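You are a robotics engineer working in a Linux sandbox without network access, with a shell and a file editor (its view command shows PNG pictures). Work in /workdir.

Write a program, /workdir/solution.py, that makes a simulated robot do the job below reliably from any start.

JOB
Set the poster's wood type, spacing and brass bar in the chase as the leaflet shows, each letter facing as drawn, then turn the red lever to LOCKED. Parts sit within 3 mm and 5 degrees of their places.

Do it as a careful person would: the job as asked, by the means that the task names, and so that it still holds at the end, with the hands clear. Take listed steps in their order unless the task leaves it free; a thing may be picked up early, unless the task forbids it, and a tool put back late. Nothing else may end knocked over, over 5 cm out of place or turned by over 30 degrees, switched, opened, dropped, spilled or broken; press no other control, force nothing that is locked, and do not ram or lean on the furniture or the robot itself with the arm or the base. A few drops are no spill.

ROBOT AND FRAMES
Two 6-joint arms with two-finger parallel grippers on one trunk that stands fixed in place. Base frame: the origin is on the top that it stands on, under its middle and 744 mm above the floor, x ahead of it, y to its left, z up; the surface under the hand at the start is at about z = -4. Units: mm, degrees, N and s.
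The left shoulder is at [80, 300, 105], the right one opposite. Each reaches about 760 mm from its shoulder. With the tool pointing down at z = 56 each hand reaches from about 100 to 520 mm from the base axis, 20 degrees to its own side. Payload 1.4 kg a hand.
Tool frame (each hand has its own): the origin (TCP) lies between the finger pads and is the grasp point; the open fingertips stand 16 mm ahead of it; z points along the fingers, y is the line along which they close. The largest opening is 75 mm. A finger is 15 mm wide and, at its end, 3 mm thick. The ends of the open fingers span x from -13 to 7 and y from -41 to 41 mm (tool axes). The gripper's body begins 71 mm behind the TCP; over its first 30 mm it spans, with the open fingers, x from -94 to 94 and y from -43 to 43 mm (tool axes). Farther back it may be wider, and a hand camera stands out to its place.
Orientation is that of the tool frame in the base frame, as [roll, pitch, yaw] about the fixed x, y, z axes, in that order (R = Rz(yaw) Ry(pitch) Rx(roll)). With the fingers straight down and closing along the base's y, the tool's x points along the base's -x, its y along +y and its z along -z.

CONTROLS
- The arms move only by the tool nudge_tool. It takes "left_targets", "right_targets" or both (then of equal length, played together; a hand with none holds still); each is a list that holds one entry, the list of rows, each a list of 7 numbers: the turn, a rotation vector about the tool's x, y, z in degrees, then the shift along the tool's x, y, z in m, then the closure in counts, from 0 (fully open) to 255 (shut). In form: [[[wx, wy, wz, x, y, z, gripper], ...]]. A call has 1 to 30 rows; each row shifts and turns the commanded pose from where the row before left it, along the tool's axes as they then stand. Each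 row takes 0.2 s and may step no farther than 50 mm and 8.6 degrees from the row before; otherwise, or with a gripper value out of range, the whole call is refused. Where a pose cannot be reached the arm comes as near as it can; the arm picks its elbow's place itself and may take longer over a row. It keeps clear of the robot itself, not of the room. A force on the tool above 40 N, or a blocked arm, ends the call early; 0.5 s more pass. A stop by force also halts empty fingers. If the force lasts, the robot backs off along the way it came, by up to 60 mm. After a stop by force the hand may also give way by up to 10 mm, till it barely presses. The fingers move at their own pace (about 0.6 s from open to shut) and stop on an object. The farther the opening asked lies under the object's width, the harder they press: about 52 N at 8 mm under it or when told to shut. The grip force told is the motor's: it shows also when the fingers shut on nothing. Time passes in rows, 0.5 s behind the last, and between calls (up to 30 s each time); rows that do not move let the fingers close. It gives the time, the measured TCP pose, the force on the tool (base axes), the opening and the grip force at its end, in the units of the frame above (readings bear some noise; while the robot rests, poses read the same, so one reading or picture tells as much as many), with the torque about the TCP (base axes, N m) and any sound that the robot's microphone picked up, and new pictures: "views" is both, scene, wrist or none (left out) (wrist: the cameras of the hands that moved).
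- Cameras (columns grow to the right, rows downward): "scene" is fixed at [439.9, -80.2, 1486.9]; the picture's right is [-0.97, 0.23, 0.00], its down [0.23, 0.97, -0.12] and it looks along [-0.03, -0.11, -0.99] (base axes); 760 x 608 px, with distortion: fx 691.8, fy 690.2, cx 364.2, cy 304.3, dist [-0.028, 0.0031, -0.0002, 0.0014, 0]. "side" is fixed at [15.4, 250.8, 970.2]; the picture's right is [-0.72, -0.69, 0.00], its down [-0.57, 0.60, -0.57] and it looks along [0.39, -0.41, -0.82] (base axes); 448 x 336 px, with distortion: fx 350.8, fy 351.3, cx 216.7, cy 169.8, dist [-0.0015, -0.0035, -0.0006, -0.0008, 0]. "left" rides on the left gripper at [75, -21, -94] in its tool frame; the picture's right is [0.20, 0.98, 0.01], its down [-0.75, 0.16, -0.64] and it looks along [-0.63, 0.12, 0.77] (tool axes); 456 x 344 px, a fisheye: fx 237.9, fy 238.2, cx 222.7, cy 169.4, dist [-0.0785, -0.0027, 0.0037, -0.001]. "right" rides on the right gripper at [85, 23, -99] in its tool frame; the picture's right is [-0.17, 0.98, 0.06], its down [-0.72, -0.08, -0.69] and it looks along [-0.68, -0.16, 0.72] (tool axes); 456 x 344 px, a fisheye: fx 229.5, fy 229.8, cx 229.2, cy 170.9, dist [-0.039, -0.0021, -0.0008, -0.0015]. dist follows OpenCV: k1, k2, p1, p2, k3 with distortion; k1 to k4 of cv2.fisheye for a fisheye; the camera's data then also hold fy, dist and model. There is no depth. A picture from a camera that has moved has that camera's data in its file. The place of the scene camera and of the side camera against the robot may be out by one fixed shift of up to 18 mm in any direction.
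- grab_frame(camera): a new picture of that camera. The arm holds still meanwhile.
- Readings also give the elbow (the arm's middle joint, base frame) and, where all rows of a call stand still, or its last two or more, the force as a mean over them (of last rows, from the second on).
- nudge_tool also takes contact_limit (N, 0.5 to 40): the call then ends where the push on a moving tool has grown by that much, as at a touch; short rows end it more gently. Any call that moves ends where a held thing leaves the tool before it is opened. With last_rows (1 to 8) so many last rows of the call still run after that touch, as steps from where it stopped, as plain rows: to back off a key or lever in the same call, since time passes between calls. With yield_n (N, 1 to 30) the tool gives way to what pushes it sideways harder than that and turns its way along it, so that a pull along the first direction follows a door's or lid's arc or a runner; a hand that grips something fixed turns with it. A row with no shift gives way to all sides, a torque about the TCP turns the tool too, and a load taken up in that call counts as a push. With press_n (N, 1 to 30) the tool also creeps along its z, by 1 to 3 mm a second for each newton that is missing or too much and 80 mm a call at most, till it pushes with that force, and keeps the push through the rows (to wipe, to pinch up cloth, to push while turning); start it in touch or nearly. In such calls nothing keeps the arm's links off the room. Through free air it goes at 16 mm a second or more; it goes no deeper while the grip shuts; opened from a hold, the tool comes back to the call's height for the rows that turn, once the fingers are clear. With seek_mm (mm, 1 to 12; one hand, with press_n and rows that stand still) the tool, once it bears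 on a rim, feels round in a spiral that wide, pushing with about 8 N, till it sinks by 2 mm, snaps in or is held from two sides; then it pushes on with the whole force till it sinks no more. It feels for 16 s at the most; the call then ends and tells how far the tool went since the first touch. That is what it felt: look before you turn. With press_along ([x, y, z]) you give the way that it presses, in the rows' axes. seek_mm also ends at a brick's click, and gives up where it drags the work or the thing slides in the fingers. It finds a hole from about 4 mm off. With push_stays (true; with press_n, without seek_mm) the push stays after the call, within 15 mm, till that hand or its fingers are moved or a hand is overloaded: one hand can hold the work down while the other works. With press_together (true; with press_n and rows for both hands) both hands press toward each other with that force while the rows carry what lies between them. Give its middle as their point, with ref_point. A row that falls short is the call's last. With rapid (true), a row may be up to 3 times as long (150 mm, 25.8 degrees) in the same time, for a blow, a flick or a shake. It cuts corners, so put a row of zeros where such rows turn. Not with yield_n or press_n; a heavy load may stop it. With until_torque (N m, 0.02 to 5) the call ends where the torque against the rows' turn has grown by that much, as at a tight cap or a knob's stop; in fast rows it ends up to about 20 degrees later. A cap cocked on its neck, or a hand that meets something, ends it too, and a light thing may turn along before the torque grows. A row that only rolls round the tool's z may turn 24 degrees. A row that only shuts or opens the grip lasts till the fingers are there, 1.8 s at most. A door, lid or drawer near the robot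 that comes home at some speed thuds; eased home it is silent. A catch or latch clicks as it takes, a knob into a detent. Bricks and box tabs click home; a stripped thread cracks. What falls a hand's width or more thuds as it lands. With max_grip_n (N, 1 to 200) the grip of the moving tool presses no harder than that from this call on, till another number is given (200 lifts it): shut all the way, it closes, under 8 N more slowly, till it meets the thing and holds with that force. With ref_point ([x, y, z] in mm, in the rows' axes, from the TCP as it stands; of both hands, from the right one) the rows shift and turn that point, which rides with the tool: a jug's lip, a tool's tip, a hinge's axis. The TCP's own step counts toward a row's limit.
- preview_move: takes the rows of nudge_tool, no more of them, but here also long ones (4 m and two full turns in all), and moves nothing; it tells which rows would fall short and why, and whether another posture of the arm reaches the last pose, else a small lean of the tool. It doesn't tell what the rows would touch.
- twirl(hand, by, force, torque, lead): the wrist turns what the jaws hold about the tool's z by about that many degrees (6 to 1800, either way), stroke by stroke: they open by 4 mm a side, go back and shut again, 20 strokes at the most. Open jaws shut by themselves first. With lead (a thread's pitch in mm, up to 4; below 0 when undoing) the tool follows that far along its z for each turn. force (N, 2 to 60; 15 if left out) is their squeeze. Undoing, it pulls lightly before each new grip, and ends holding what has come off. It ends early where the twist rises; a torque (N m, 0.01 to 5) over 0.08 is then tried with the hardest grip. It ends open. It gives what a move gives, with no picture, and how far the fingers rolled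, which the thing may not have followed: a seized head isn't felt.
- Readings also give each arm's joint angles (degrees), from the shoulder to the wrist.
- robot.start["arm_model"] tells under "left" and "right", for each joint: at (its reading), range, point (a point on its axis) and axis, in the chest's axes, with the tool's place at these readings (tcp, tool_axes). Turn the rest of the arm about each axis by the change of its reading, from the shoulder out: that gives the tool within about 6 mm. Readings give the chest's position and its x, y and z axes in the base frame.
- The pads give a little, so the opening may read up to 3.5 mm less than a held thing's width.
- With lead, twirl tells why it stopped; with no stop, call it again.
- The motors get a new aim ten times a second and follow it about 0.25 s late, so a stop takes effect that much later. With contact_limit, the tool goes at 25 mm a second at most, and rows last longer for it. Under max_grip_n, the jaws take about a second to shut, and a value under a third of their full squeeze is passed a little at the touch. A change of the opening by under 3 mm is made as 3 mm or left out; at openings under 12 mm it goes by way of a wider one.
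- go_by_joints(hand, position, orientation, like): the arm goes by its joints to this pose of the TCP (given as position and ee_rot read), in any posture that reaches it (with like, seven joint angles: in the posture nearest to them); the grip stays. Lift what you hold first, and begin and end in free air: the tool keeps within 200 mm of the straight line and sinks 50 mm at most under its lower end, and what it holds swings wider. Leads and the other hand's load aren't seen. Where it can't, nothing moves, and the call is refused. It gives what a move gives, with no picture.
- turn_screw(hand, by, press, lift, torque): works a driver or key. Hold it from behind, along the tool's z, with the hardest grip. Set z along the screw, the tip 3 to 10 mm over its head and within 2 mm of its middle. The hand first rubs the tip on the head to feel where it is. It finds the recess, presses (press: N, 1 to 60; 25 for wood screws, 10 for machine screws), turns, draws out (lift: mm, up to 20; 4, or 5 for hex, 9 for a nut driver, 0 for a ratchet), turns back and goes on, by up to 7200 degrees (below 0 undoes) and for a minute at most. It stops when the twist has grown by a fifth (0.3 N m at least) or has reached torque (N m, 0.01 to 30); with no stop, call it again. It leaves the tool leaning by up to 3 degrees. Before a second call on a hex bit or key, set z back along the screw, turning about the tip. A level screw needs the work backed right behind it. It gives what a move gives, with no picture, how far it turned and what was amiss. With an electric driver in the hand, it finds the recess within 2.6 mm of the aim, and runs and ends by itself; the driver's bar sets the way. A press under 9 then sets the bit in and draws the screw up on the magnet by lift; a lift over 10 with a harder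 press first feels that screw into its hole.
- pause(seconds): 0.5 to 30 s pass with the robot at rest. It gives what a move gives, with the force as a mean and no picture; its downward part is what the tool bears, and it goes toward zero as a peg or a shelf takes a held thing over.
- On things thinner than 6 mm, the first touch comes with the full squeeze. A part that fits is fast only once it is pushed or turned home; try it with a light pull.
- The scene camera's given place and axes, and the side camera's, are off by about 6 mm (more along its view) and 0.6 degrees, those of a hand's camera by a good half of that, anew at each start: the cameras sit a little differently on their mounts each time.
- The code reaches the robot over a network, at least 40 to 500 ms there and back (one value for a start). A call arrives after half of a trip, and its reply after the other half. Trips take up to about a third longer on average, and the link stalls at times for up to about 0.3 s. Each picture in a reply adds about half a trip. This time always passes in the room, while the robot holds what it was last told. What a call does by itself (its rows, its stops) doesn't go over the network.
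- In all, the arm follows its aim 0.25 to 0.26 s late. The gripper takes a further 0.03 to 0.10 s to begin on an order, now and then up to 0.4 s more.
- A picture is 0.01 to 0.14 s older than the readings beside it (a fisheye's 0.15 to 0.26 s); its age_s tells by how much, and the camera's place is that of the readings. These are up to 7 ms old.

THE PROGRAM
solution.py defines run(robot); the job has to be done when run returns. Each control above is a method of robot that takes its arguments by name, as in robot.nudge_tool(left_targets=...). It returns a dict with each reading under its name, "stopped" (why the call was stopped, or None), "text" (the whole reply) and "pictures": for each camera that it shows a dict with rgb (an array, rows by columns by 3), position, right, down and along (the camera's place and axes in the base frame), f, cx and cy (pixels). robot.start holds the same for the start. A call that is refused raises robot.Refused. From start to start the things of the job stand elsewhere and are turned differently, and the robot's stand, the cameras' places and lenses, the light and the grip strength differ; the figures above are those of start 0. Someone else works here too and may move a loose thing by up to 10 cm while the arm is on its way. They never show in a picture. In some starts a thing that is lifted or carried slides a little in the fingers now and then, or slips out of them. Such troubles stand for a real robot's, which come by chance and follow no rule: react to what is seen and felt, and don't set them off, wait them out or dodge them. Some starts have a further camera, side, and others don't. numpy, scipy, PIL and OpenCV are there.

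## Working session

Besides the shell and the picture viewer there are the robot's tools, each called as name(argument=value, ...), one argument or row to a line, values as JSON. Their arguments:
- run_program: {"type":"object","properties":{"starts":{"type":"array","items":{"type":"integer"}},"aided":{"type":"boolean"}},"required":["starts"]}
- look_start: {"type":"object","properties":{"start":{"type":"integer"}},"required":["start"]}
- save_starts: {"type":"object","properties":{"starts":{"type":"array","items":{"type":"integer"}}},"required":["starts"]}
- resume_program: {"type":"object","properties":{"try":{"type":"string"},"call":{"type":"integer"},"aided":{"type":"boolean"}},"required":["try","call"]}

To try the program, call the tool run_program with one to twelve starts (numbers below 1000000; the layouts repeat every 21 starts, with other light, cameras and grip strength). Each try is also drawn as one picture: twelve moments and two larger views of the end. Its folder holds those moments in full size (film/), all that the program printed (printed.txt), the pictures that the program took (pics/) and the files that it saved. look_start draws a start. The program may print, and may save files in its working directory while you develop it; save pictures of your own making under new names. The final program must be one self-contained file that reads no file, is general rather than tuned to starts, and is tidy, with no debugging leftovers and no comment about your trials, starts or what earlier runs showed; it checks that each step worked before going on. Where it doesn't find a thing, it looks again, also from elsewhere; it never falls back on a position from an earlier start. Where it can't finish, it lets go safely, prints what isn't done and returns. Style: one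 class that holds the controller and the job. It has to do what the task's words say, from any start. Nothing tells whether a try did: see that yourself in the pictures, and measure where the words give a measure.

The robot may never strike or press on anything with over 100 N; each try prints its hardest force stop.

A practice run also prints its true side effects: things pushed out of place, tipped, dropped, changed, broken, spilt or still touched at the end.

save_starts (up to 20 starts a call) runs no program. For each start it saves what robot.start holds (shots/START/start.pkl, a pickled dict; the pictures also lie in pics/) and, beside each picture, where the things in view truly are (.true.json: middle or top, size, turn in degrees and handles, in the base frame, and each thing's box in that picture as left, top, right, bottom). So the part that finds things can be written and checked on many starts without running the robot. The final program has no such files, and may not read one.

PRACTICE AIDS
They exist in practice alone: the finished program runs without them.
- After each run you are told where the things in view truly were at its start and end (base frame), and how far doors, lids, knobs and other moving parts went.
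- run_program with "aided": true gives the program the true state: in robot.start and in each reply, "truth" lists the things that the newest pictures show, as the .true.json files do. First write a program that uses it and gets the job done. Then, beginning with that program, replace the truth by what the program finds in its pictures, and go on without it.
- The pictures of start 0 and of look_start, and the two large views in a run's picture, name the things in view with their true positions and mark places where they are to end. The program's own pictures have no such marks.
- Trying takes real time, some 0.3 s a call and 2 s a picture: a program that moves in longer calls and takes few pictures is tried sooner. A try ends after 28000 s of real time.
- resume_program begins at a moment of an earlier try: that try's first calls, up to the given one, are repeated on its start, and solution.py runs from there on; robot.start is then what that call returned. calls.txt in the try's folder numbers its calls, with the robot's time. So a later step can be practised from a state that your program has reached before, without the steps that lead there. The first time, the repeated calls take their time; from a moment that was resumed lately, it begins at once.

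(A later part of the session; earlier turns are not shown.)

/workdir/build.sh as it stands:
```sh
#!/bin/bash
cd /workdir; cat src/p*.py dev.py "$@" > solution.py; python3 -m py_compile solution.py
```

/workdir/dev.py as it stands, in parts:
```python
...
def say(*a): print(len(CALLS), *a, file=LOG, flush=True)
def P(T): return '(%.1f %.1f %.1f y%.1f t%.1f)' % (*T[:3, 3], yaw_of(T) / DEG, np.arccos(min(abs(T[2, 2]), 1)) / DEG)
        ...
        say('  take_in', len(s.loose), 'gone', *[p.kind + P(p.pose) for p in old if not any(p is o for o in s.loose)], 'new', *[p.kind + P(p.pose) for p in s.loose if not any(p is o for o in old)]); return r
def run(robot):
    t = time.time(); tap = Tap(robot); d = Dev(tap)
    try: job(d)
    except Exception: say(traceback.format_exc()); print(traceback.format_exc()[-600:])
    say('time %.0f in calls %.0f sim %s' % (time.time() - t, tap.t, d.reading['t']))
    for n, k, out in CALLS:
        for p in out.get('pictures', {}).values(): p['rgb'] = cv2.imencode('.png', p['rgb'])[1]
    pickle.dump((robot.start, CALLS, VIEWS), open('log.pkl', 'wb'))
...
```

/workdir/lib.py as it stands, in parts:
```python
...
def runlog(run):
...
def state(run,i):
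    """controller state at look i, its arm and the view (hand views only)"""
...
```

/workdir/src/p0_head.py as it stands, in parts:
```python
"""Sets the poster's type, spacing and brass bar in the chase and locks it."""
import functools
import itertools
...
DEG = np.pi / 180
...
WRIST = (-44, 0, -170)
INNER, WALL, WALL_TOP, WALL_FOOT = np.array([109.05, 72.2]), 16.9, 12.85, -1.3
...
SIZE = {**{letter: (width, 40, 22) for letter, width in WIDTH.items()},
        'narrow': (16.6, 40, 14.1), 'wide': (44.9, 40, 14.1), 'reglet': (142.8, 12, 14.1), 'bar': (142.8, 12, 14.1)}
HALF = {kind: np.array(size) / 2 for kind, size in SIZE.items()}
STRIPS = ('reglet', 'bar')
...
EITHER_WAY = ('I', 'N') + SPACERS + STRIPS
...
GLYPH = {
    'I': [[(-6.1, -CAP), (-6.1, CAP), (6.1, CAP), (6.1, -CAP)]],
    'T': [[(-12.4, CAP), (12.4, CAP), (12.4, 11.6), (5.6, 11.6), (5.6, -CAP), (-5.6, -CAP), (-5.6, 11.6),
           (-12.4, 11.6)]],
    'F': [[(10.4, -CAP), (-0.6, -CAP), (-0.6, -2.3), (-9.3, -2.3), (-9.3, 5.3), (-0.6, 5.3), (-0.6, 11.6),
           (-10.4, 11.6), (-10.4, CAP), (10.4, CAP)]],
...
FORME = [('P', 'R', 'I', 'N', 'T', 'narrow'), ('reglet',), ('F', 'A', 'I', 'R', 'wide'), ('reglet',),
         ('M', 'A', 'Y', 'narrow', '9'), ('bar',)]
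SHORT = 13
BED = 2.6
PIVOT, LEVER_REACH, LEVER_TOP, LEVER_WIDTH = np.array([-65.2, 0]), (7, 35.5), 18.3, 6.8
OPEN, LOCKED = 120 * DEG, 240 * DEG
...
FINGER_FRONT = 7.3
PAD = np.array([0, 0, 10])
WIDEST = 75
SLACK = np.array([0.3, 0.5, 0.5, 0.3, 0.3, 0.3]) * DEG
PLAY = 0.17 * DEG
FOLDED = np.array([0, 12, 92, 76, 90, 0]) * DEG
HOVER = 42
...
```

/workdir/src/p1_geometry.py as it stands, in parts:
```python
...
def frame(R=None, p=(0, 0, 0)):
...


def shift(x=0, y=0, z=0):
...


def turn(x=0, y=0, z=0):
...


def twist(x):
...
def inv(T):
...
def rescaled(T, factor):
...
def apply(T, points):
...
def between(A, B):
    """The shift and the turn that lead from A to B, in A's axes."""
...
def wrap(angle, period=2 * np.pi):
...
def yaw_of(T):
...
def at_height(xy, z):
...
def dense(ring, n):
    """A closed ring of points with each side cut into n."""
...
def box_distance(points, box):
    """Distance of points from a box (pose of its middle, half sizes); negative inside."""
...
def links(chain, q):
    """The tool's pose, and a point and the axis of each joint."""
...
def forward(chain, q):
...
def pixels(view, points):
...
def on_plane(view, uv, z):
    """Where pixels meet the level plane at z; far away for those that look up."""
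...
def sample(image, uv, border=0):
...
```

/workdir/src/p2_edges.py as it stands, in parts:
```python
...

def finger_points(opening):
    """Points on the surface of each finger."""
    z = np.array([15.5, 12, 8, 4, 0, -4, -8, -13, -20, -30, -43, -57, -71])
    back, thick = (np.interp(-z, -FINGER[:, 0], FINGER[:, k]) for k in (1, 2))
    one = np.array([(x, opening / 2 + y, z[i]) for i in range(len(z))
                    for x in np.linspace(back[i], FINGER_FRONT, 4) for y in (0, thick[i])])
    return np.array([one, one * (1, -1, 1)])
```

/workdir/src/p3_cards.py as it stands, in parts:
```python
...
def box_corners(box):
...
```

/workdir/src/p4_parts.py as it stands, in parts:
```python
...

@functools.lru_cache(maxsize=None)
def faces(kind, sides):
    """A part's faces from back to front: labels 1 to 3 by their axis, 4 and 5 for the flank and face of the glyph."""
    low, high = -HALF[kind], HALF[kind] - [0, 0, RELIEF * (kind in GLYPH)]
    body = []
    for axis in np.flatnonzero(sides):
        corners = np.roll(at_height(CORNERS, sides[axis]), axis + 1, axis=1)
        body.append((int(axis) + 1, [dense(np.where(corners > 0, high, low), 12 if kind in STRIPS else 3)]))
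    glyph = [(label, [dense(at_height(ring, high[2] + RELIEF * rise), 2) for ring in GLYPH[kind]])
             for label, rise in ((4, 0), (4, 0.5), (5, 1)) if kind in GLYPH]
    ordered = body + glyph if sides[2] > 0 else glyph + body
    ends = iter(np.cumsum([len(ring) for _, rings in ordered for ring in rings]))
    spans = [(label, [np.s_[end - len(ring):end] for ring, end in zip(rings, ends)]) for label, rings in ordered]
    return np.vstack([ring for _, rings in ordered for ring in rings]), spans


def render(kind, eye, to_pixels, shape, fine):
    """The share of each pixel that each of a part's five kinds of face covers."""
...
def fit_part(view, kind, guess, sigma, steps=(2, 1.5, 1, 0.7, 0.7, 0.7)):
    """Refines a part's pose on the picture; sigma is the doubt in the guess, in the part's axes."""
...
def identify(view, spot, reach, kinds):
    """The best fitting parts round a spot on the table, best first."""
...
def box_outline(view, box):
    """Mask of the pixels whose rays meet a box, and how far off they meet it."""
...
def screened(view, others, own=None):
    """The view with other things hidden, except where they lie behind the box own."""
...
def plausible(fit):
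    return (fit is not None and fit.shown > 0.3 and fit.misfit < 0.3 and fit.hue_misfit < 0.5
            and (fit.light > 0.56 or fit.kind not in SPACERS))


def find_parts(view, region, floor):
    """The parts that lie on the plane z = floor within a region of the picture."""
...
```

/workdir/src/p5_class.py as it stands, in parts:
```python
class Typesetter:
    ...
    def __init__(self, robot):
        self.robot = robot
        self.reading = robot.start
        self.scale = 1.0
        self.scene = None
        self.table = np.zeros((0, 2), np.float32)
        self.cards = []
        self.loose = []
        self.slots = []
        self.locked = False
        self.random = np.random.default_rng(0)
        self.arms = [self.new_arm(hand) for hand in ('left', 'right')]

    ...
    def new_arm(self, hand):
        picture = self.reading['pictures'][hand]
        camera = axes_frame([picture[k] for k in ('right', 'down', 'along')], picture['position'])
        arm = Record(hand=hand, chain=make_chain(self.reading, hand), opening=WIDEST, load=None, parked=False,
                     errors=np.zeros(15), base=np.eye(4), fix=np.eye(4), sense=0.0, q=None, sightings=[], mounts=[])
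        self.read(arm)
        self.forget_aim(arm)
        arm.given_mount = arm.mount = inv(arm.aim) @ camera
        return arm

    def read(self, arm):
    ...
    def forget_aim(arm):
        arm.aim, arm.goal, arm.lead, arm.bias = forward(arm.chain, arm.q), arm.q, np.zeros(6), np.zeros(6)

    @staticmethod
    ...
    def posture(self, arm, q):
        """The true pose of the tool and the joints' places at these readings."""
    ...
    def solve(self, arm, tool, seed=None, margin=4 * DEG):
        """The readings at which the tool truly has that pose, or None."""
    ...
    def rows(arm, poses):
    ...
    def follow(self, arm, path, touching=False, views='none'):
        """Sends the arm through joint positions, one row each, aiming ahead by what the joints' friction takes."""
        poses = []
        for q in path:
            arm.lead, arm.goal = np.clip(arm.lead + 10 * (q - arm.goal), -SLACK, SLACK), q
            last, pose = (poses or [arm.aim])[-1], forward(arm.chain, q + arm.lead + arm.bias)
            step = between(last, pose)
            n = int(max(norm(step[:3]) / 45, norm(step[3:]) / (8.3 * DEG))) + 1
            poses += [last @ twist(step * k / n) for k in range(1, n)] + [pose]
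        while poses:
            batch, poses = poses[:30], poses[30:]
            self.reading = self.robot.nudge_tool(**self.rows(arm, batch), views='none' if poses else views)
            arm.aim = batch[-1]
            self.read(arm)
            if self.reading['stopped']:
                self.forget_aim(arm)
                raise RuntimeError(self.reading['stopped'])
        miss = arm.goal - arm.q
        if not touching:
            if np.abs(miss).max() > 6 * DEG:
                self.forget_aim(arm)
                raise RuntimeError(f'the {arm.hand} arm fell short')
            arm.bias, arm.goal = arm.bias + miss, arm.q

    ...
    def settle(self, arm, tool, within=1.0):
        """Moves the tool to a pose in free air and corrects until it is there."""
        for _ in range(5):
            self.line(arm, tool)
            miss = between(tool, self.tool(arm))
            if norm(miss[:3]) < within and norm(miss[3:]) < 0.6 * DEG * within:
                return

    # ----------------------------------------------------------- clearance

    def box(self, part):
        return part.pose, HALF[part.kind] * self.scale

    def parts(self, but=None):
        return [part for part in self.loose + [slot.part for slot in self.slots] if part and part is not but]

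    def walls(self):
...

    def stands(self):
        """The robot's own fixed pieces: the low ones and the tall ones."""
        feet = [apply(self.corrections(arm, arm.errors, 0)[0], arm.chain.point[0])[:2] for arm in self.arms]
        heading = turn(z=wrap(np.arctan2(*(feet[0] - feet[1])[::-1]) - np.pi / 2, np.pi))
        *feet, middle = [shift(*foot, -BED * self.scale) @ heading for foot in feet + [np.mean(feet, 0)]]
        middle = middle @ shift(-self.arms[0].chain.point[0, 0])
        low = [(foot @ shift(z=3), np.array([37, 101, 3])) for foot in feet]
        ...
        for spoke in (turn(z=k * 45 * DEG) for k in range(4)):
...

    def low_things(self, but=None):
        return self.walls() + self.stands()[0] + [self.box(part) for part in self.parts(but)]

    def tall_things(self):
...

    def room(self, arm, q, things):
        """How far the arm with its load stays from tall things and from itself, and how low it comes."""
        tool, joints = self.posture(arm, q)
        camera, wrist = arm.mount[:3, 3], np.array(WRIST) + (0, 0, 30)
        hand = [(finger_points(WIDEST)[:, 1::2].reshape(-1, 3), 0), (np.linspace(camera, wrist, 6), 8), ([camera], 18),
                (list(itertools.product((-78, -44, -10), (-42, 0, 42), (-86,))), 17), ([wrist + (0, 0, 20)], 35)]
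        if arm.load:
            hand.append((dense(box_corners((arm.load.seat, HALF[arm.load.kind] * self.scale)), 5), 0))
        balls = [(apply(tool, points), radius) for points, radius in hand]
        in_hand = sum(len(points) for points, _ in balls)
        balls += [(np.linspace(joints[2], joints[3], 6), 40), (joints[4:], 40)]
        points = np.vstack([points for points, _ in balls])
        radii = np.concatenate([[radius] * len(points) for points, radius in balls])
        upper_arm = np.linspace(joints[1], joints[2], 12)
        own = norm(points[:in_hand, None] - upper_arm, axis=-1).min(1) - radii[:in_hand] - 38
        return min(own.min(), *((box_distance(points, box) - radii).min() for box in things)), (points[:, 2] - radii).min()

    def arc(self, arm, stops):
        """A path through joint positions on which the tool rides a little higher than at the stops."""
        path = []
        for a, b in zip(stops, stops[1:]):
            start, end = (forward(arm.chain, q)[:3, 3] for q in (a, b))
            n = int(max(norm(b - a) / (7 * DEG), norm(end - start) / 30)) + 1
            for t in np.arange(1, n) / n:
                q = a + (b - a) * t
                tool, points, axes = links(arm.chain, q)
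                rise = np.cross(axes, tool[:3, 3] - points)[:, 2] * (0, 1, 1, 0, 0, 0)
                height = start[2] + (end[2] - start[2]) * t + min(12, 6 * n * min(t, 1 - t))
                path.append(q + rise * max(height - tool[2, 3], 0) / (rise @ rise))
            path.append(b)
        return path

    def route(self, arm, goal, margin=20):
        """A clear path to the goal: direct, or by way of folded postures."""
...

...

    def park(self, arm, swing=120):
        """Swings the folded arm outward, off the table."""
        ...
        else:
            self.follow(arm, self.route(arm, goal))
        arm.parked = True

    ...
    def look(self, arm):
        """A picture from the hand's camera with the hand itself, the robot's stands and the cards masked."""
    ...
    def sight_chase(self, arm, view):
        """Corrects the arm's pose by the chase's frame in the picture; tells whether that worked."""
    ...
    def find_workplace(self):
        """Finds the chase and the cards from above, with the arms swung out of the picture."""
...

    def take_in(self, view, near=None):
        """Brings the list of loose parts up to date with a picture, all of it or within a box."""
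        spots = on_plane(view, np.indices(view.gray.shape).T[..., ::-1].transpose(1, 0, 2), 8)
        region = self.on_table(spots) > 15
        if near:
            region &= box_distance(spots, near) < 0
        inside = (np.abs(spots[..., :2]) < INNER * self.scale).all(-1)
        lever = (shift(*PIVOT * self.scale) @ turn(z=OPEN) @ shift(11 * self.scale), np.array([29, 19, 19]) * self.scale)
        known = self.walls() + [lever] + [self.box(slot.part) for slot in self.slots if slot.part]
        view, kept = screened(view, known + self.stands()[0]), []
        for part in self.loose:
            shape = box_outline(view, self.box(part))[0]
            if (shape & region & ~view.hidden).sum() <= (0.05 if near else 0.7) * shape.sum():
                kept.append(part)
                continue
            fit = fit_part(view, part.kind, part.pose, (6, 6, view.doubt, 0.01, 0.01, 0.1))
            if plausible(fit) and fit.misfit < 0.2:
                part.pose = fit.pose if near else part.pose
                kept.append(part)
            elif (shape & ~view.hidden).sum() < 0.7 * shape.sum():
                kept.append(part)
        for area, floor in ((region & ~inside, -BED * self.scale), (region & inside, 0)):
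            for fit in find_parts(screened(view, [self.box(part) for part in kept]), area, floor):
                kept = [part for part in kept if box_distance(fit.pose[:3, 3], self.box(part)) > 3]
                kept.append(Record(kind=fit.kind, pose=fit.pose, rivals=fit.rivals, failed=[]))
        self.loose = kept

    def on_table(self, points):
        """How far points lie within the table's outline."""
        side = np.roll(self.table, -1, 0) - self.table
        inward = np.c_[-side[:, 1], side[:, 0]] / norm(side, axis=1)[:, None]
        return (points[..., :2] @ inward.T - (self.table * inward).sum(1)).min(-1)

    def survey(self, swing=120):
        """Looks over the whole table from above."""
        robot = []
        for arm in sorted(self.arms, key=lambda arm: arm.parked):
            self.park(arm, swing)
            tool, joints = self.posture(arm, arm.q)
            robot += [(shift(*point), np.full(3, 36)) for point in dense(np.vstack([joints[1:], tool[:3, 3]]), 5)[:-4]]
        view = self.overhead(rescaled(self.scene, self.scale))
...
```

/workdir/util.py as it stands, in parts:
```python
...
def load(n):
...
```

```bash
cd /workdir && python3 - <<'E'
p='src/p0_head.py'; s=open(p).read()
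s=s.replace("SHORT = 13\n","SHORT = 11\n")
s=s.replace("PAD = np.array([0, 0, 10])","PAD = np.array([0.5, 0, 10])")
s=s.replace("SLACK = np.array([0.3, 0.5, 0.5, 0.3, 0.3, 0.3]) * DEG","SLACK = np.array([0.2, 0.42, 0.35, 0.2, 0.25, 0.2]) * DEG\nSTIFFNESS = np.array([80, 80, 80, 40, 10, 10]) * 1000\nTILTS = (0, 10, -10, 20, -20, 28, 36)")
open(p,'w').write(s)

p='src/p2_edges.py'; s=open(p).read()
s+='''@functools.lru_cache(maxsize=None)
def upright(tilt):
    """The tool's pose with its fingertips on the origin, pointing down and by tilt degrees ahead."""
    T = turn(y=np.pi - tilt * DEG)
    return shift(-apply(T, PAD)[0], 0, -apply(T, finger_points(0))[..., 2].min()) @ T


def clearance(points, boxes):
    middle = points.reshape(-1, 3).mean(0)
    return min([50] + [box_distance(points, box).min() for box in boxes if box_distance(middle, box) < 130])


def finger_clearance(tool, opening, boxes):
    return clearance(apply(tool, finger_points(opening)), boxes)


'''
s=s.replace("def finger_points(opening):","@functools.lru_cache(maxsize=64)\ndef finger_points(opening):")
open(p,'w').write(s)

p='src/p5_class.py'; s=open(p).read()
def sub(a,b,new):
    global s
    i=s.index(a); j=s.index(b,i); s=s[:i]+new+s[j:]
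s=s.replace("""        arm.aim, arm.goal, arm.lead, arm.bias = forward(arm.chain, arm.q), arm.q, np.zeros(6), np.zeros(6)
""","""        arm.aim, arm.goal = forward(arm.chain, arm.q), arm.q
        arm.lead = arm.bias = arm.strain = np.zeros(6)
""")
sub("            if self.reading['stopped']:","    # ----------------------------------------------------------- clearance",'''            if self.reading['stopped'] or 'out of reach' in self.reading['text']:
                self.forget_aim(arm)
                raise RuntimeError(self.reading['stopped'] or f'the {arm.hand} arm fell short')
        if not touching:
            arm.bias, arm.goal = arm.bias + arm.goal - arm.q, arm.q
            if np.abs(arm.bias - bias).max() > 4 * DEG:
                arm.bias = bias
                raise RuntimeError(f'the {arm.hand} arm is held up')

    def grip(self, arm, opening):
        arm.opening = opening
        self.follow(arm, [arm.goal] * 3, touching=True)

    def relax(self, arm):
        """Takes the push off whatever the hand bears on."""
        arm.goal, arm.lead, arm.strain = arm.q, np.zeros(6), np.zeros(6)
        self.follow(arm, [arm.q], touching=True)

    def line(self, arm, *tools, pace=8, force=None, torque=(0, 0, 0)):
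        """Moves the tool straight from pose to pose, by pace mm a row. With a force, the soft joints are strained
        so that the tool pushes that hard on what it meets at the last pose."""
        path = [arm.goal - arm.strain]
        for tool in tools:
            start = self.posture(arm, path[-1])[0]
            way = between(start, tool)
            n = int(max(norm(way[:3]), 120 * norm(way[3:])) / pace) + 1
            for k in range(1, n + 1):
                path.append(self.solve(arm, start @ twist(way * k / n), path[-1], margin=0.5 * DEG))
                if path[-1] is None:
                    raise RuntimeError(f'a pose is out of the {arm.hand} arm\\'s reach')
        strain = np.zeros(6)
        if force is not None:
            tool, points, axes = links(arm.chain, path[-1])
            R = tool[:3, :3] @ tools[-1][:3, :3].T
            strain = (np.cross(axes, apply(tool, PAD) - points) @ R @ force + axes @ R @ torque) / STIFFNESS
        strains, arm.strain = np.linspace(arm.strain, strain, len(path)), strain
        self.follow(arm, (path + strains)[1:], touching=force is not None)

    def settle(self, arm, *tools, within=1.5):
        """Moves the tool through poses in free air and corrects until it is at the last."""
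        bias = arm.bias
        for k in range(4):
            self.line(arm, *tools[-1 if k else 0:])
            miss = between(tools[-1], self.tool(arm))
            if norm(miss[:3]) < within and norm(miss[3:]) < 0.6 * DEG * within:
                return
            if k and norm(miss[:3]) > 4 + within:
                arm.bias = bias
                raise RuntimeError(f'something is in the {arm.hand} hand\\'s way')

''')
s=s.replace("""        poses = []
        for q in path:
            arm.lead""","""        poses, bias = [], arm.bias
        for q in path:
            arm.lead""")
sub("    def room(self","    def arc(self",'''    def room(self, arm, q, things):
        """How far the arm with its load stays from tall things and from itself, and how low it comes."""
        tool, joints = self.posture(arm, q)
        camera, wrist = arm.mount[:3, 3], np.array(WRIST) + (0, 0, 30)
        hand = [(finger_points(WIDEST)[:, 1::2].reshape(-1, 3), 0), (np.linspace(camera, wrist, 6), 8), ([camera], 18),
                (list(itertools.product((-78, -44, -10), (-42, 0, 42), (-86,))), 17), ([wrist + (0, 0, 20)], 35)]
        if arm.load:
            hand.append((dense(box_corners((arm.load.seat, HALF[arm.load.kind] * self.scale)), 5), 0))
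        balls = [(apply(tool, points), radius) for points, radius in hand]
        in_hand = sum(len(points) for points, _ in balls)
        balls += [(np.linspace(joints[2], joints[3], 6), 40), (joints[4:], 40)]
        points = np.vstack([points for points, _ in balls])
        radii = np.concatenate([[radius] * len(points) for points, radius in balls])
        upper_arm, heights = np.linspace(joints[1], joints[2], 12), points[:, 2] - radii
        gaps = [box_distance(points, box) - radii for box in things]
        gaps += [norm(points[:in_hand, None] - upper_arm, axis=-1).min(1) - radii[:in_hand] - 38, heights[radii > 0] - 12]
        return min(gap.min() for gap in gaps), heights.min()

    def reaches(self, arm, tool, margin=8):
        """Whether the tool can come down to that pose from above."""
        if norm((tool[:3, 3] - apply(arm.base, arm.chain.point[0]))[:2]) > 650:
            return False
        q, things = None, self.tall_things()
        for pose in (shift(z=HOVER) @ tool, tool):
            q = self.solve(arm, pose, q)
            if q is None or self.room(arm, q, things)[0] < margin:
                return False
            if any(np.abs(q - barred).max() < 6 * DEG for barred in arm.barred):
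                return False
        return True

''')
s=s.replace("sightings=[], mounts=[])","sightings=[], mounts=[],\n                     barred=[])")
sub("    def route(self","    def park(self",'''    def routes(self, arm, goal, margin=20):
        """Clear paths to the goal: direct, or by way of folded postures."""
        things = self.tall_things()
        ends = np.min([self.room(arm, q, things) for q in (arm.q, goal)], 0)
        need = np.minimum(ends - (1, 3), (margin, HOVER - 8))
        swing = np.array([1, 0, 0, 0, 0, 1])
        here, there = FOLDED + swing * arm.q, FOLDED + swing * goal
        detours = ([here + (there - here) * t + self.random.uniform(-1, 1, 6) * (0.5, 0.3, 0.3, 0.15, 0.3, 1)
                    for t in np.sort(self.random.uniform(size=1 + k % 2))] for k in range(300))
        for vias in itertools.chain([[], [there], [here], [here, there]], detours):
            path = self.arc(arm, [arm.q, *(np.clip(via, *(arm.chain.range + (0.1, -0.1)).T) for via in vias), goal])
            if all((self.room(arm, q, things) >= need).all() for q in path):
                yield path

    def go(self, arm, goal, margin=20, beyond=()):
        """Moves to joint positions by a path that the robot accepts too, along with what is to come beyond."""
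        for path in itertools.islice(self.routes(arm, goal, margin), 5):
            poses = [forward(arm.chain, q) for q in path[::-(len(path) // 25 + 1)][::-1] + list(beyond)]
            if 'fall short' not in self.robot.preview_move(**self.rows(arm, poses))['text']:
                return self.follow(arm, path)
        arm.barred.append(goal)
        raise RuntimeError(f'no clear way for the {arm.hand} arm')

    def travel(self, arm, *tools, margin=20):
        """Takes the tool over the table to the first pose, with the other arm out of the way."""
        for other in self.arms:
            if other is not arm and not other.parked:
                self.park(other)
        arm.fix, arm.parked = np.eye(4), False
        goals = [self.solve(arm, tool, margin=DEG) for tool in tools]
        if any(goal is None for goal in goals):
            raise RuntimeError(f'a pose is out of the {arm.hand} arm\\'s reach')
        self.go(arm, goals[0], margin, goals[1:])

''')
s=s.replace("            self.follow(arm, self.route(arm, goal))\n","            self.go(arm, goal)\n")
s=s.replace("        self.slots = []\n","        self.lines = []\n        self.slots = []\n")
sub("    def take_in(self","    def on_table(self",'''    def take_in(self, view, near=None):
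        """Brings the list of loose parts up to date with a picture, all of it or round one part."""
        spots = on_plane(view, np.indices(view.gray.shape).T[..., ::-1].transpose(1, 0, 2), 8)
        region = (self.on_table(spots) > 15) & (norm(spots - view.pose[:3, 3], axis=-1) < 2 * view.pose[2, 3])
        if near:
            region &= box_distance(spots, self.box(near)) < 25
        inside = (np.abs(spots[..., :2]) < INNER * self.scale).all(-1)
        known = self.walls() + self.lever_boxes() + [self.box(slot.part) for slot in self.slots if slot.part]
        view, kept = screened(view, [(pose, half + 2) for pose, half in known + self.stands()[0]]), []
        for part in self.loose:
            shape = box_outline(view, self.box(part))[0]
            if part is near or not (shape & region).any() or self.shown(view, part) < 0.8:
                kept.append(part)
            elif part.sure or view.doubt > 1:
                fit = self.refit(view, part)
                if plausible(fit) and norm(fit.pose[:2, 3] - part.pose[:2, 3]) < 7:
                    part.pose = self.grounded(fit.pose, part) if near else part.pose
                    kept.append(part)
        for area, floor in ((region & ~inside, -BED * self.scale), (region & inside, 0)):
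            for fit in find_parts(screened(view, [(p.pose, self.box(p)[1] + 2) for p in kept]), area, floor):
                if clearance(fit.pose[:3, 3], known + [self.box(part) for part in kept]) > 3:
                    part = Record(kind=fit.kind, pose=fit.pose, rivals=fit.rivals, sure=False, failed=[])
                    part.pose[2, 3] = floor + HALF[part.kind][2] * self.scale
                    kept.append(part)
        self.loose = kept

    def shown(self, view, part):
        """The share of a part's top that the picture shows."""
        uv = pixels(view, dense(box_corners((part.pose, self.box(part)[1] * (0.8, 0.8, 1)))[4:], 6))
        return 1 - sample(view.hidden.astype(np.float32), uv[None], 1).mean()

    def refit(self, view, part):
        own = screened(view, self.walls() + [self.box(other) for other in self.parts(part)], self.box(part))
        return fit_part(own, part.kind, part.pose, (6, 6, view.doubt, 0.01, 0.01, 0.1), (3, 2, 1.5, 1, 0.7, 0.7, 0.7))

    @staticmethod
    def grounded(pose, part):
        """A fitted pose, level and at the height that the part is known to have."""
        return shift(*pose[:2, 3], part.pose[2, 3]) @ turn(z=yaw_of(pose))

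''')
s=s.replace("        return self.walls() + self.stands()[0] + [self.box(part) for part in self.parts(but)]","        return self.walls() + self.lever_boxes() + self.stands()[0] + [self.box(part) for part in self.parts(but)]")
s=s.replace("    def stands(self):",'''    def lever_pose(self, angle):
        return shift(*PIVOT * self.scale) @ turn(z=angle)

    def lever_boxes(self):
        boxes = [(shift(21.2, 0, LEVER_TOP / 2), (14.3, LEVER_WIDTH / 2, LEVER_TOP / 2))]
        boxes += [(shift(-1.8, 3.2, CAM_TOP / 2) @ turn(z=k * 30 * DEG), (12.8, 3.4, CAM_TOP / 2)) for k in range(6)]
        return [(self.lever_pose(self.lever) @ rescaled(pose, self.scale), np.multiply(half, self.scale))
                for pose, half in boxes]

    def stands(self):''')
s=s.replace("        self.locked = False\n","        self.lever = OPEN\n        self.locked = False\n")
s=s.rstrip('\n')+'\n\n'
open(p,'w').write(s)
p='src/p0_head.py'; s=open(p).read()
s=s.replace("PIVOT, LEVER_REACH, LEVER_TOP, LEVER_WIDTH = np.array([-65.2, 0]), (7, 35.5), 18.3, 6.8","PIVOT, CAM_TOP, LEVER_TOP, LEVER_WIDTH = np.array([-65.2, 0]), 8.2, 18.3, 6.8")
open(p,'w').write(s)
p='src/p4_parts.py'; s=open(p).read()
s=s.replace("fit.light > 0.56","fit.light > 0.62")
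open(p,'w').write(s)
E
cat > src/p6_job.py <<'E'
    def stance(self, spot, yaws, margin=8):
        """An arm and a tool pose with the fingertips at a spot; the arm at work and its present turn come first."""
        options = [(abs(tilt) / 10 + 2 * arm.parked + abs(wrap(yaw - yaw_of(self.tool(arm)))) / 2, arm,
                    shift(*spot) @ turn(z=yaw) @ upright(tilt)) for arm in self.arms for yaw in yaws for tilt in TILTS]
        for _, arm, tool in sorted(options, key=lambda option: option[0]):
            if self.reaches(arm, tool, margin):
                return arm, tool
        raise RuntimeError('a place is out of reach')

    def look_at(self, spot):
        arm, tool = self.stance(at_height(spot[:2], 15), np.arange(8) * 45 * DEG, 15)
        arm.opening = WIDEST
        self.travel(arm, shift(z=HOVER) @ tool)
        return arm, self.look(arm)

    def inspect(self, arm, view, part):
        """Finds what a loose part is and how it lies against the hand, and what lies round it."""
        fits = [self.refit(view, part)]
        if part.kind in GLYPH:
            own = screened(view, self.low_things(part), self.box(part))
            fits += identify(own, apply(part.pose, (0, 0, -self.box(part)[1][2])), 12, GLYPH)
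        fit = max(filter(plausible, fits), key=lambda fit: fit.gain, default=None)
        if fit is None:
            self.loose = [other for other in self.loose if other is not part]
            self.take_in(view)
            raise RuntimeError(f'the {part.kind} is not where it was')
        part.kind, part.pose, part.sure = fit.kind, self.grounded(fit.pose, part), True
        rise = shift(z=part.pose[2, 3] - fit.pose[2, 3])
        arm.fix, view.pose = rise @ arm.fix, rise @ view.pose
        self.take_in(view, part)

    def search(self, kind):
        """Looks for a missing part, step by step: from above, at parts it may be taken for, over the whole table."""
        for swing in (120, 90, 140):
            yield self.survey(swing)
        kinds = [part.kind for part in self.parts()]
        spare = {kind for kind in kinds if kinds.count(kind) > sum(slot.kind == kind for slot in self.slots)}
        doubtful = [part for part in self.loose if not part.sure and part.kind in GLYPH and kind in GLYPH]
        for part in sorted(doubtful, key=lambda part: (part.kind not in spare, kind not in part.rivals)):
            with contextlib.suppress(RuntimeError):
                self.inspect(*self.look_at(part.pose[:3, 3]), part)
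            yield
        for spot in sorted(self.table_spots(130), key=norm):
            with contextlib.suppress(RuntimeError):
                self.take_in(self.look_at(spot)[1])
            yield

    def find(self, kind):
        for _ in itertools.chain([None], self.search(kind)):
            parts = [part for part in self.loose if part.kind == kind]
            if parts:
                return sorted(parts, key=lambda part: (len(part.failed), norm(part.pose[:2, 3])))
        raise RuntimeError(f'the {kind} is nowhere to be seen')

    # ------------------------------------------------------------ planning

    def lay_out(self):
        """The forme's slots. A line is built up from one wall, so that its wider end piece comes last."""
        far = INNER[0]
        for kinds in FORME:
            side = 1 if SIZE[kinds[0]][0] > SIZE[kinds[-1]][0] else -1
            edge, line = INNER[1], []
            for kind in kinds[::-side]:
                half = HALF[kind]
                pose = rescaled(shift(far - half[1], side * (edge - half[0]), half[2]) @ turn(z=-90 * DEG), self.scale)
                line.append(Record(kind=kind, pose=pose, side=side, before=line[-1] if line else None,
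                                   last=len(line) == len(kinds) - 1, part=None, home=False))
                edge -= 2 * half[0]
            far -= SIZE[kinds[0]][1]
            self.lines.append(line)
            self.slots += line

    def way_in(self, slot):
        """A part's poses on its way in: come down beside its place, moved up to its neighbour, and laid down.
        It is laid short of its slot, which leaves room for the far finger."""
        away = shift(y=-slot.side)[:3, 3]
        rest = shift(-5 if slot.kind == 'bar' else -SHORT * self.scale) @ slot.pose
        if SIZE[slot.kind][0] < 20:
            rest = shift(*11 * away) @ rest
            return shift(z=4) @ rest, shift(z=4) @ rest, rest
        if slot.kind in STRIPS:
            touch = shift(z=WALL_TOP * self.scale) @ rest @ turn(y=-slot.side * 4 * DEG)
        else:
            touch = shift(z=WALL_TOP * self.scale + 2.5 if slot.last else 3.5) @ rest
        gap = (slot.before.part.pose - slot.before.pose)[:3, 3] @ away if slot.before else 0
        return shift(*(max(gap, 0) + 5) * away) @ touch, touch, rest

    def grips(self, part):
        """Ways to hold a part, the plain ones first. The seat is the part's pose in the tool's frame."""
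        half, found = self.box(part)[1], []
        tips = (10.5, 13.5) if part.kind in GLYPH else (5.5, 8.5)
        offsets = (0, 14, -14, 22, -22, 35, -35) if part.kind in STRIPS else (0, 3, -3, 6, -6, 10, -10)
        for side, tilt, offset, tip in itertools.product(range(4), TILTS, offsets, tips):
            width, length = 2 * half[1 - side % 2], half[side % 2]
            if width < WIDEST - 15 and abs(offset) < length - 5:
                tool = turn(z=side * 90 * DEG) @ shift(offset, 0, tip * self.scale - half[2]) @ upright(tilt)
                cost = abs(tilt) / 10 + 3 * abs(offset) / length + (tip - tips[0]) / 1.5
                found.append(Record(seat=inv(tool), side=side, tilt=tilt, width=width, cost=cost))
        return sorted(found, key=lambda grip: grip.cost)

    @staticmethod
    def leeway(grip, pose, things):
        """How far each finger can stand off a part that lies among things; 0 if there is no room."""
        tool = pose @ inv(grip.seat)
        return next((gap for gap in (8, 5, 3) if all(finger_clearance(tool, grip.width + k * gap, things) > gap / 3
                                                     for k in (1, 2))), 0)

    def ways_to_take(self, part):
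        """For each side of a part, the grips that leave the fingers room where it lies."""
        things = [box for box in self.low_things(part) if box_distance(part.pose[:3, 3], box) < 130]
        grips = []
        for grip in self.grips(part):
            gap = self.leeway(grip, part.pose, things)
            grip.cost += (8 - gap) ** 2 / 6 + 2 * part.failed.count(grip.side)
            grips += [grip] * (gap > 0)
        ways = [(arm, grip) for arm in self.arms for grip in grips]
        return sorted(ways, key=lambda way: way[1].cost + 0.5 * way[0].parked)

    def admits(self, slot, arm, seat, gap=2):
        """Whether a part that is held so can be brought to its slot."""
        if abs(seat[1, 1]) < 0.9:
            return False
        tools = [pose @ inv(seat) for pose in self.way_in(slot)]
        things = self.walls() + self.lever_boxes()
        if slot.before:
            things.append((slot.before.pose, HALF[slot.before.kind] * self.scale + (0, 30, 0)))
        opening = SIZE[slot.kind][1] * self.scale + 6
        return (all(finger_clearance(tool, opening, things) > gap for tool in tools)
                and all(self.reaches(arm, shift(z=tools[2][2, 3] - tool[2, 3]) @ tool) for tool in tools[::2]))

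    @staticmethod
    def seats(kind, seat):
        """The seat, and for a part that looks the same when turned round, that one too."""
        return [seat, seat @ turn(z=np.pi)][:1 + (kind in EITHER_WAY)]

    def table_spots(self, step):
        grid = np.stack(np.meshgrid(np.arange(-400, 400, step), np.arange(-700, 700, step)), -1).reshape(-1, 2)
        return grid[self.on_table(grid) > 50]

    def free_places(self, part, arms):
        """Poses on the bare table for a part, the handiest for these arms first."""
        half, things = self.box(part)[1], self.low_things(part) + self.tall_things()
        things.append((np.eye(4), at_height(INNER * self.scale, 20)))
        spots = at_height(self.table_spots(25), half[2] - BED * self.scale)
        room = np.min([box_distance(spots, box) for box in things], 0)
        far = np.max([np.abs(norm((spots - apply(arm.base, arm.chain.point[0]))[:, :2], axis=1) - 320) for arm in arms], 0)
        cost = np.maximum(far, 80) + norm(spots, axis=1) / 5 - 2 * np.minimum(room, 70)
        for k in [k for k in np.argsort(cost) if room[k] > half[1] + 18 and far[k] < 260][:25]:
            for yaw in np.arange(12) * 30 * DEG:
                pose = shift(*spots[k]) @ turn(z=yaw)
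                outline = dense(box_corners((pose, half))[:4], 8)
                if clearance(outline, things) > 16 and self.on_table(outline).min() > 25:
                    yield pose

    def plan(self, part, slot=None):
        """An arm and a grip to take a part with, and where to lay it if that grip can't bring it to the slot."""
        takes = {}
        for arm, grip in self.ways_to_take(part):
            key = (arm.hand, grip.side, grip.tilt)
            if takes.get(key, True) and self.reaches(arm, part.pose @ inv(grip.seat)):
                takes.setdefault(key, (arm, grip))
                best = next(filter(None, takes.values()))[1]
                if slot and grip.cost < best.cost + 4.5:
                    if any(self.admits(slot, arm, seat) for seat in self.seats(part.kind, grip.seat)):
                        return arm, grip, None
            elif part.kind not in STRIPS:
                takes.setdefault(key, None)
        sets = {}
        for grip, arm in itertools.product(self.grips(part) if slot else [], self.arms):
            if (arm.hand, grip.side) not in sets and grip.cost < 5 and self.admits(slot, arm, grip.seat):
                sets[arm.hand, grip.side] = arm, grip
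        takes = list(filter(None, takes.values()))
        pairs = itertools.product(takes, sets.values()) if slot else zip(takes, takes)
        for (arm, grip), (setter, hold) in sorted(pairs, key=lambda pair: pair[0][1].cost + pair[1][1].cost)[:12]:
            for pose in self.free_places(part, (arm, setter)):
                if (self.reaches(arm, pose @ inv(grip.seat), 15) and
                        all(self.reaches(setter, pose @ turn(z=a) @ inv(hold.seat), 15) for a in (-0.15, 0.15))):
                    return arm, grip, pose
        return None

    # ------------------------------------------------------------ handling

    def rise(self, arm, height=HOVER):
        """Lifts the hand straight up until the fingers and their load are at a height."""
        lowest = self.room(arm, arm.q, [])[1]
        if lowest < height - 4:
            self.line(arm, shift(z=height - lowest) @ self.tool(arm))

    def pick(self, arm, part, grip):
        kind, planned = part.kind, part.pose
        arm.opening = WIDEST
        self.travel(arm, shift(z=HOVER) @ planned @ inv(grip.seat), planned @ inv(grip.seat))
        self.inspect(arm, self.look(arm), part)
        part.pose = min(self.seats(kind, part.pose), key=lambda pose: norm(between(planned, pose)[3:]))
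        moved, gap = between(planned, part.pose), self.leeway(grip, part.pose, self.low_things(part))
        if part.kind != kind or norm(moved[:3]) > 10 or norm(moved[3:]) > 12 * DEG or not gap:
            raise RuntimeError(f'the {kind} does not lie as it seemed to')
        part.failed.append(grip.side)
        tool = part.pose @ inv(grip.seat)
        arm.opening = grip.width + 2 * gap
        self.settle(arm, shift(z=18) @ tool, within=gap / 3)
        self.settle(arm, tool)
        self.grip(arm, 0)
        if not -5 < arm.width - grip.width < 2:
            raise RuntimeError(f'the fingers did not close on the {kind}')
        moved = between(inv(grip.seat), inv(part.pose) @ self.tool(arm)) * (1, 0, 1, 0, 1, 0)
        part.seat, part.width, part.failed = inv(twist(moved)) @ grip.seat, grip.width, []
        arm.load, self.loose = part, [other for other in self.loose if other is not part]
        self.rise(arm)

    def sight_load(self, arm, view):
        """Finds how the part sits in the fingers."""
        part, tool = arm.load, self.tool(arm)
        sigma = np.r_[np.abs(part.seat[:3, :3].T) @ (6, 0.5, 3), np.abs(part.seat[:3, :3].T) @ (0.005, 0.15, 0.005)]
        fit = fit_part(view, part.kind, tool @ part.seat, sigma, (4, 3, 2, 1.5, 1, 0.7, 0.7, 0.7))
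        if not plausible(fit):
            raise RuntimeError(f'the {part.kind} does not sit well in the fingers')
        slid = between(inv(part.seat), inv(fit.pose) @ tool) * (1, 0, 1, 0, 1, 0)
        if part.kind in STRIPS or norm(slid[:3]) > 2 or norm(slid[3:]) > 2.5 * DEG:
            part.seat = inv(twist(slid)) @ part.seat

    def let_go(self, arm, rest, gap=4):
        """Opens the fingers from a part that is down, and lifts the hand."""
        part = arm.load
        self.relax(arm)
        part.pose = rest
        part.pose, arm.load = self.grounded(self.tool(arm) @ part.seat, part), None
        self.loose.append(part)
        self.grip(arm, part.width + 2 * gap)
        self.rise(arm, HOVER + 8)

    def put_down(self, arm, rest):
        part = arm.load
        self.travel(arm, shift(z=HOVER) @ rest @ inv(part.seat), rest @ inv(part.seat))
        with contextlib.suppress(RuntimeError):
            self.sight_load(arm, self.look(arm))
        self.settle(arm, shift(z=7) @ rest @ inv(part.seat), within=3)
        self.line(arm, rest @ inv(part.seat), pace=2, force=(0, 0, -4))
        self.let_go(arm, rest, 7)

    def insert(self, arm, slot):
        """Lays the held part in the chase, up against its neighbour."""
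        part, (entry, touch, rest) = arm.load, self.way_in(slot)
        part.seat = max(self.seats(part.kind, part.seat), key=lambda seat: sum(
            self.admits(slot, arm, seat, gap) for gap in (-1, 1.5)))
        self.travel(arm, shift(z=HOVER + rest[2, 3] - entry[2, 3]) @ entry @ inv(part.seat), rest @ inv(part.seat))
        view = self.look(arm)
        self.sight_chase(arm, view)
        self.sight_load(arm, view)
        if not self.admits(slot, arm, part.seat, 0):
            raise RuntimeError(f'the {part.kind} has slid too far in the fingers')
        hold, sideways = inv(part.seat), slot.side * (entry[1, 3] != touch[1, 3])
        self.settle(arm, shift(z=30 + rest[2, 3] - entry[2, 3]) @ entry @ hold, within=2)
        self.settle(arm, entry @ hold, within=1.2 if slot.last else 1.5)
        if sideways:
            self.line(arm, touch @ hold, pace=2, force=(0, 3 * sideways, 0))
        self.line(arm, rest @ hold, pace=2, force=(0, 1.5 * sideways, -3))
        if box_corners((self.tool(arm) @ part.seat, self.box(part)[1]))[:4, 2].max() > 5:
            raise RuntimeError(f'the {part.kind} does not go down')
        self.let_go(arm, rest)
        slot.part = self.loose.pop()
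        arm.opening = WIDEST
        self.check(arm, [slot])

    def check(self, arm, slots):
        """Looks where the parts of these slots lie."""
        view = self.look(arm)
        self.sight_chase(arm, view)
        view.doubt = 0.5
        for slot in slots:
            fit = self.refit(view, slot.part)
            if plausible(fit):
                slot.part.pose = self.grounded(fit.pose, slot.part)

    def fill(self, slot):
        for part in self.find(slot.kind):
            plan = self.plan(part, slot)
            if plan:
                arm, grip, place = plan
                self.pick(arm, part, grip)
                return self.insert(arm, slot) if place is None else self.put_down(arm, place)
        raise RuntimeError(f'the {slot.kind} cannot be taken')

    def push(self, slot, across):
        """Pushes a part toward the far wall with the shut fingertips."""
        half, tip = self.box(slot.part)[1], (12.5 if slot.kind in GLYPH else 7) * self.scale
        behind, y = slot.part.pose[0, 3] - half[1] - 10, slot.part.pose[1, 3] + across
        edge = INNER[1] * self.scale - 13
        arm, tool = self.stance((behind, np.clip(y, -edge, edge), tip), (np.pi / 2, -np.pi / 2))
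        above = shift(z=22 * self.scale + 8 - tip) @ tool
        way = between(self.tool(arm), above)
        arm.opening = 0
        if norm(way[:3]) > 90 or norm(way[3:]) > 25 * DEG:
            for other in self.arms:
                self.rise(other)
            self.travel(arm, shift(z=HOVER) @ tool, tool)
        self.settle(arm, above, within=2.5)
        self.settle(arm, tool, within=2.5)
        self.line(arm, shift(slot.pose[0, 3] - half[1] - 3.5 - behind) @ tool, pace=4, force=(4, 0, 0))
        slot.part.pose[0, 3] = apply(self.tool(arm), PAD)[0] + 3.5 + half[1]
        back = shift(slot.part.pose[0, 3] - half[1] - 8 - behind)
        self.line(arm, back @ tool, pace=3)
        self.line(arm, back @ above)
        return arm

    def push_home(self, line):
        for slot in line:
            for across in (35, -35) if slot.kind in STRIPS else (0,):
                arm = self.push(slot, across * self.scale)
        self.rise(arm)
        self.check(self.look_at(line[0].pose[:3, 3] * (1, 0, 0))[0], line)
        for slot in line:
            miss = between(slot.pose, slot.part.pose)
            slot.home = abs(miss[1]) < 2 and abs(wrap(miss[5], np.pi)) < 3 * DEG

    def sight_lever(self, view):
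        angles = np.arange(90, 275) * DEG
        spokes = np.linspace(16, 32, 9)[:, None, None] * np.c_[np.cos(angles), np.sin(angles)]
        rgb = sample(view.image, pixels(view, at_height(PIVOT + spokes, LEVER_TOP - 4) * self.scale))
        red = ((rgb[..., 0] - rgb[..., 1]) / (rgb.sum(2) + 0.1)).mean(0)
        if red.max() < 0.08:
            raise RuntimeError('the lever is not in sight')
        self.lever = np.average(angles, weights=np.maximum(red - red.max() / 2, 0))

    def turn_lever(self):
        """Grips the lever and turns it toward LOCKED, harder where it resists, until it stops."""
        self.sight_lever(self.look_at(PIVOT * self.scale)[1])
        angles, best = np.arange(self.lever, LOCKED + 20 * DEG, 10 * DEG), (1, None, None)
        for tilt, arm, side in itertools.product(TILTS, self.arms, (np.pi, 0)):
            hold = shift(26 * self.scale, 0, 10.5 * self.scale) @ turn(z=side) @ upright(tilt)
            span = len(list(itertools.takewhile(lambda a: self.reaches(arm, self.lever_pose(a) @ hold), angles)))
            best = max(best, (span, arm, hold), key=lambda option: option[0])
        span, arm, hold = best
        if arm is None:
            raise RuntimeError('the lever is out of reach')
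        tool = self.lever_pose(self.lever) @ hold
        arm.opening = 22
        self.travel(arm, shift(z=HOVER) @ tool, *(self.lever_pose(a) @ hold for a in angles[:span:4]))
        self.settle(arm, shift(z=15) @ tool, within=2.5)
        self.settle(arm, tool)
        self.grip(arm, 0)
        effort = 0
        while effort <= 12 and self.lever < angles[span - 1] - 5 * DEG:
            before, goal = self.lever, min(self.lever + 15 * DEG, angles[span - 1])
            self.line(arm, self.lever_pose(goal) @ hold, force=effort * self.lever_pose(before)[:3, 1],
                      torque=(0, 0, 25 * effort))
            pad = apply(self.tool(arm) @ inv(hold), (26 * self.scale, 0, 14 * self.scale))[:2] - PIVOT * self.scale
            self.lever = np.arctan2(pad[1], pad[0]) % (2 * np.pi)
            say('LEVER', self.lever / DEG, yaw_of(self.tool(arm) @ inv(hold)) % (2 * np.pi) / DEG, norm(pad), effort)
            effort += 3 * (self.lever - before < 3 * DEG)
        self.relax(arm)
        self.grip(arm, 22)
        self.rise(arm)
        self.sight_lever(self.look_at(PIVOT * self.scale)[1])
        self.locked = self.lever > LOCKED - 8 * DEG

    # ----------------------------------------------------------------- job

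    def recover(self):
        """Gets the hands empty and up after a step that went wrong."""
        for arm in self.arms:
            if arm.parked:
                continue
            self.relax(arm)
            lost = arm.load and arm.width < arm.load.width - 6
            if lost:
                arm.load = None
            if not arm.load and arm.opening == 0 and arm.width > 3:
                self.grip(arm, min(arm.width + 10, WIDEST))
            self.rise(arm)
            if arm.load:
                hold = inv(arm.load.seat)
                place = next((pose for pose in self.free_places(arm.load, [arm]) if self.reaches(arm, pose @ hold)), None)
                if place is None:
                    raise RuntimeError(f'there is no place to lay the {arm.load.kind}')
                self.put_down(arm, place)
            if lost:
                self.survey()

    def next_step(self):
        for line in self.lines:
            for slot in line:
                if not slot.part:
                    return self.fill(slot)
            if not all(slot.home for slot in line):
                return self.push_home(line)
        return self.turn_lever()

    def progress(self):
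        return sum(bool(slot.part) + slot.home for slot in self.slots)

    def work(self):
        best, tries, trouble = 0, 0, None
        while not self.locked:
            try:
                if trouble:
                    self.recover()
                trouble = None
                self.next_step()
            except (RuntimeError, self.robot.Refused) as error:
                trouble = error
                say('TROUBLE', error)
            best, tries = (self.progress(), 0) if self.progress() > best else (best, tries + 1)
            if tries > 5:
                raise RuntimeError(trouble or 'a step does not succeed')

    def run(self):
        try:
            self.find_workplace()
            self.lay_out()
            self.survey()
            self.work()
        except (RuntimeError, self.robot.Refused) as error:
            undone = [slot.kind for slot in self.slots if not slot.home]
            print(f'Stopped: {error}. Not set: {", ".join(undone)}. The lever is not locked.')
        for arm in self.arms:
            with contextlib.suppress(RuntimeError, self.robot.Refused):
                self.recover()
                self.park(arm)


E
sed -i 's/^import functools/import contextlib\nimport functools/' src/p0_head.py
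cat > c2.py <<'E'
from lib import *
import time,lib
lib.say=print
for run in ('007_start0','007_start2'):
    V=runlog(run)[2]; i0=[k for k,v in enumerate(V) if v[1]=='scene'][-1]
    for i in range(i0+1,len(V)):
        d,arm,v=state(run,i); d.lever=OPEN
        for p in d.loose: p.sure=False
        part=min(d.loose,key=lambda p:norm((p.pose-d.tool(arm))[:2,3])); k,T=part.kind,part.pose; n=len(d.loose); t=time.time()
        f=d.refit(v,part)
        try: d.inspect(arm,v,part)
        except RuntimeError as e: print(e)
        print(run[-1],i,k,part.kind,between(T,part.pose)[[0,1,5]]*[1,1,57],'dz %.1f'%arm.fix[2,3],'%.2f %.2f %.2f'%(f.misfit,f.hue_misfit,f.shown),len(d.loose)-n,'%.1fs'%(time.time()-t))
E
python3 c2.py
```

```text
Traceback (most recent call last):
  File "/workdir/c2.py", line 1, in <module>
    from lib import *
  File "/workdir/lib.py", line 2, in <module>
    for _f in sorted(glob.glob('/workdir/src/p*.py')): exec(compile(open(_f).read(),_f,'exec'))
                                                            ~~~~~~~^^^^^^^^^^^^^^^^^^^^^^^^^^^
  File "/workdir/src/p6_job.py", line 1
    def stance(self, spot, yaws, margin=8):
IndentationError: unexpected indent
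```

```bash
cd /workdir && python3 - <<'E'
s=open('lib.py').read()
s=s.replace("for _f in sorted(glob.glob('/workdir/src/p*.py')): exec(compile(open(_f).read(),_f,'exec'))","_s=''.join(open(_f).read() for _f in sorted(glob.glob('/workdir/src/p*.py'))); open('/tmp/all.py','w').write(_s); exec(compile(_s,'/tmp/all.py','exec')); say=print")
open('lib.py','w').write(s)
E
python3 c2.py
```

```text
0 16 reglet reglet [0.1  1.55 0.06] dz 2.0 0.03 0.03 1.00 0 0.2s
0 17 reglet reglet [-0.81 -1.34 -0.23] dz 1.4 0.02 0.02 1.00 0 0.2s
0 18 Y Y [-0.99 -2.98 -0.15] dz 4.3 0.02 0.02 1.00 0 0.7s
0 19 T T [-1.51  1.83  1.31] dz 5.0 0.05 0.05 1.00 0 0.7s
0 20 narrow narrow [-4.39  2.69  1.76] dz 4.0 0.08 0.11 1.00 0 0.1s
0 21 F F [ 4.65 -1.55 -0.7 ] dz 6.0 0.08 0.09 1.00 0 0.6s
0 22 Y Y [ 2.55 -3.07 -0.55] dz 5.5 0.03 0.04 1.00 0 0.7s
0 23 A A [ 1.04 -2.77  0.33] dz 5.8 0.03 0.04 1.00 0 0.8s
0 24 R R [-2.79  2.52 -0.5 ] dz 8.3 0.03 0.06 1.00 0 0.8s
0 25 narrow narrow [-3.34 -3.18  5.01] dz 8.8 0.21 0.20 1.00 0 0.1s
2 16 F F [ 3.85 -2.12 -0.86] dz 5.1 0.06 0.06 0.99 0 0.6s
```

```bash
cd /workdir && python3 - <<'E'
s=open('dev.py').read()
s=s.replace("def run(robot):\n    t = time",'''    def refit(s, view, part):
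        f = super().refit(view, part); say('   refit', part.kind, F(f, part.pose)); return f
    def inspect(s, arm, view, part):
        super().inspect(arm, view, part); say(' INSPECT', part.kind, P(part.pose), 'dz %.1f' % arm.fix[2, 3])
    def plan(s, part, slot=None):
        t = time.time(); r = super().plan(part, slot)
        say('PLAN', part.kind, P(part.pose), r and (r[0].hand, r[1].side, r[1].tilt, '%.1f' % r[1].cost, r[1].seat[:3, 3], r[2] is not None and P(r[2])), '%.1fs' % (time.time() - t), 't', s.reading['t']); return r
    def sight_load(s, arm, view):
        seat = arm.load.seat
        try: return super().sight_load(arm, view)
        finally: say(' LOAD', arm.load.kind, F(LAST[0], s.tool(arm) @ seat), 'w %.1f' % (arm.width - arm.load.width))
    def let_go(s, arm, rest, *a):
        d = between(rest, s.tool(arm) @ arm.load.seat); say(' DOWN', arm.load.kind, d[:3], d[3:] / DEG); super().let_go(arm, rest, *a)
    def push(s, slot, *a):
        r = super().push(slot, *a); say(' PUSHED', slot.kind, '%.1f' % (slot.part.pose[0, 3] - slot.pose[0, 3])); return r
def F(f, T):
    if f is None: return 'none'
    d = between(T, f.pose); return '%s %s mis %.2f hue %.2f shown %.2f %s' % (d[:3], d[3:] / DEG, f.misfit, f.hue_misfit, f.shown, 'ok' if plausible(f) else 'BAD')
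_fp, LAST = fit_part, [None]
def fit_part(*a, **k):
    LAST[0] = _fp(*a, **k); return LAST[0]
def run(robot):
    t = time''')
open('dev.py','w').write(s)
E
./build.sh
```

```text
(no output)
```

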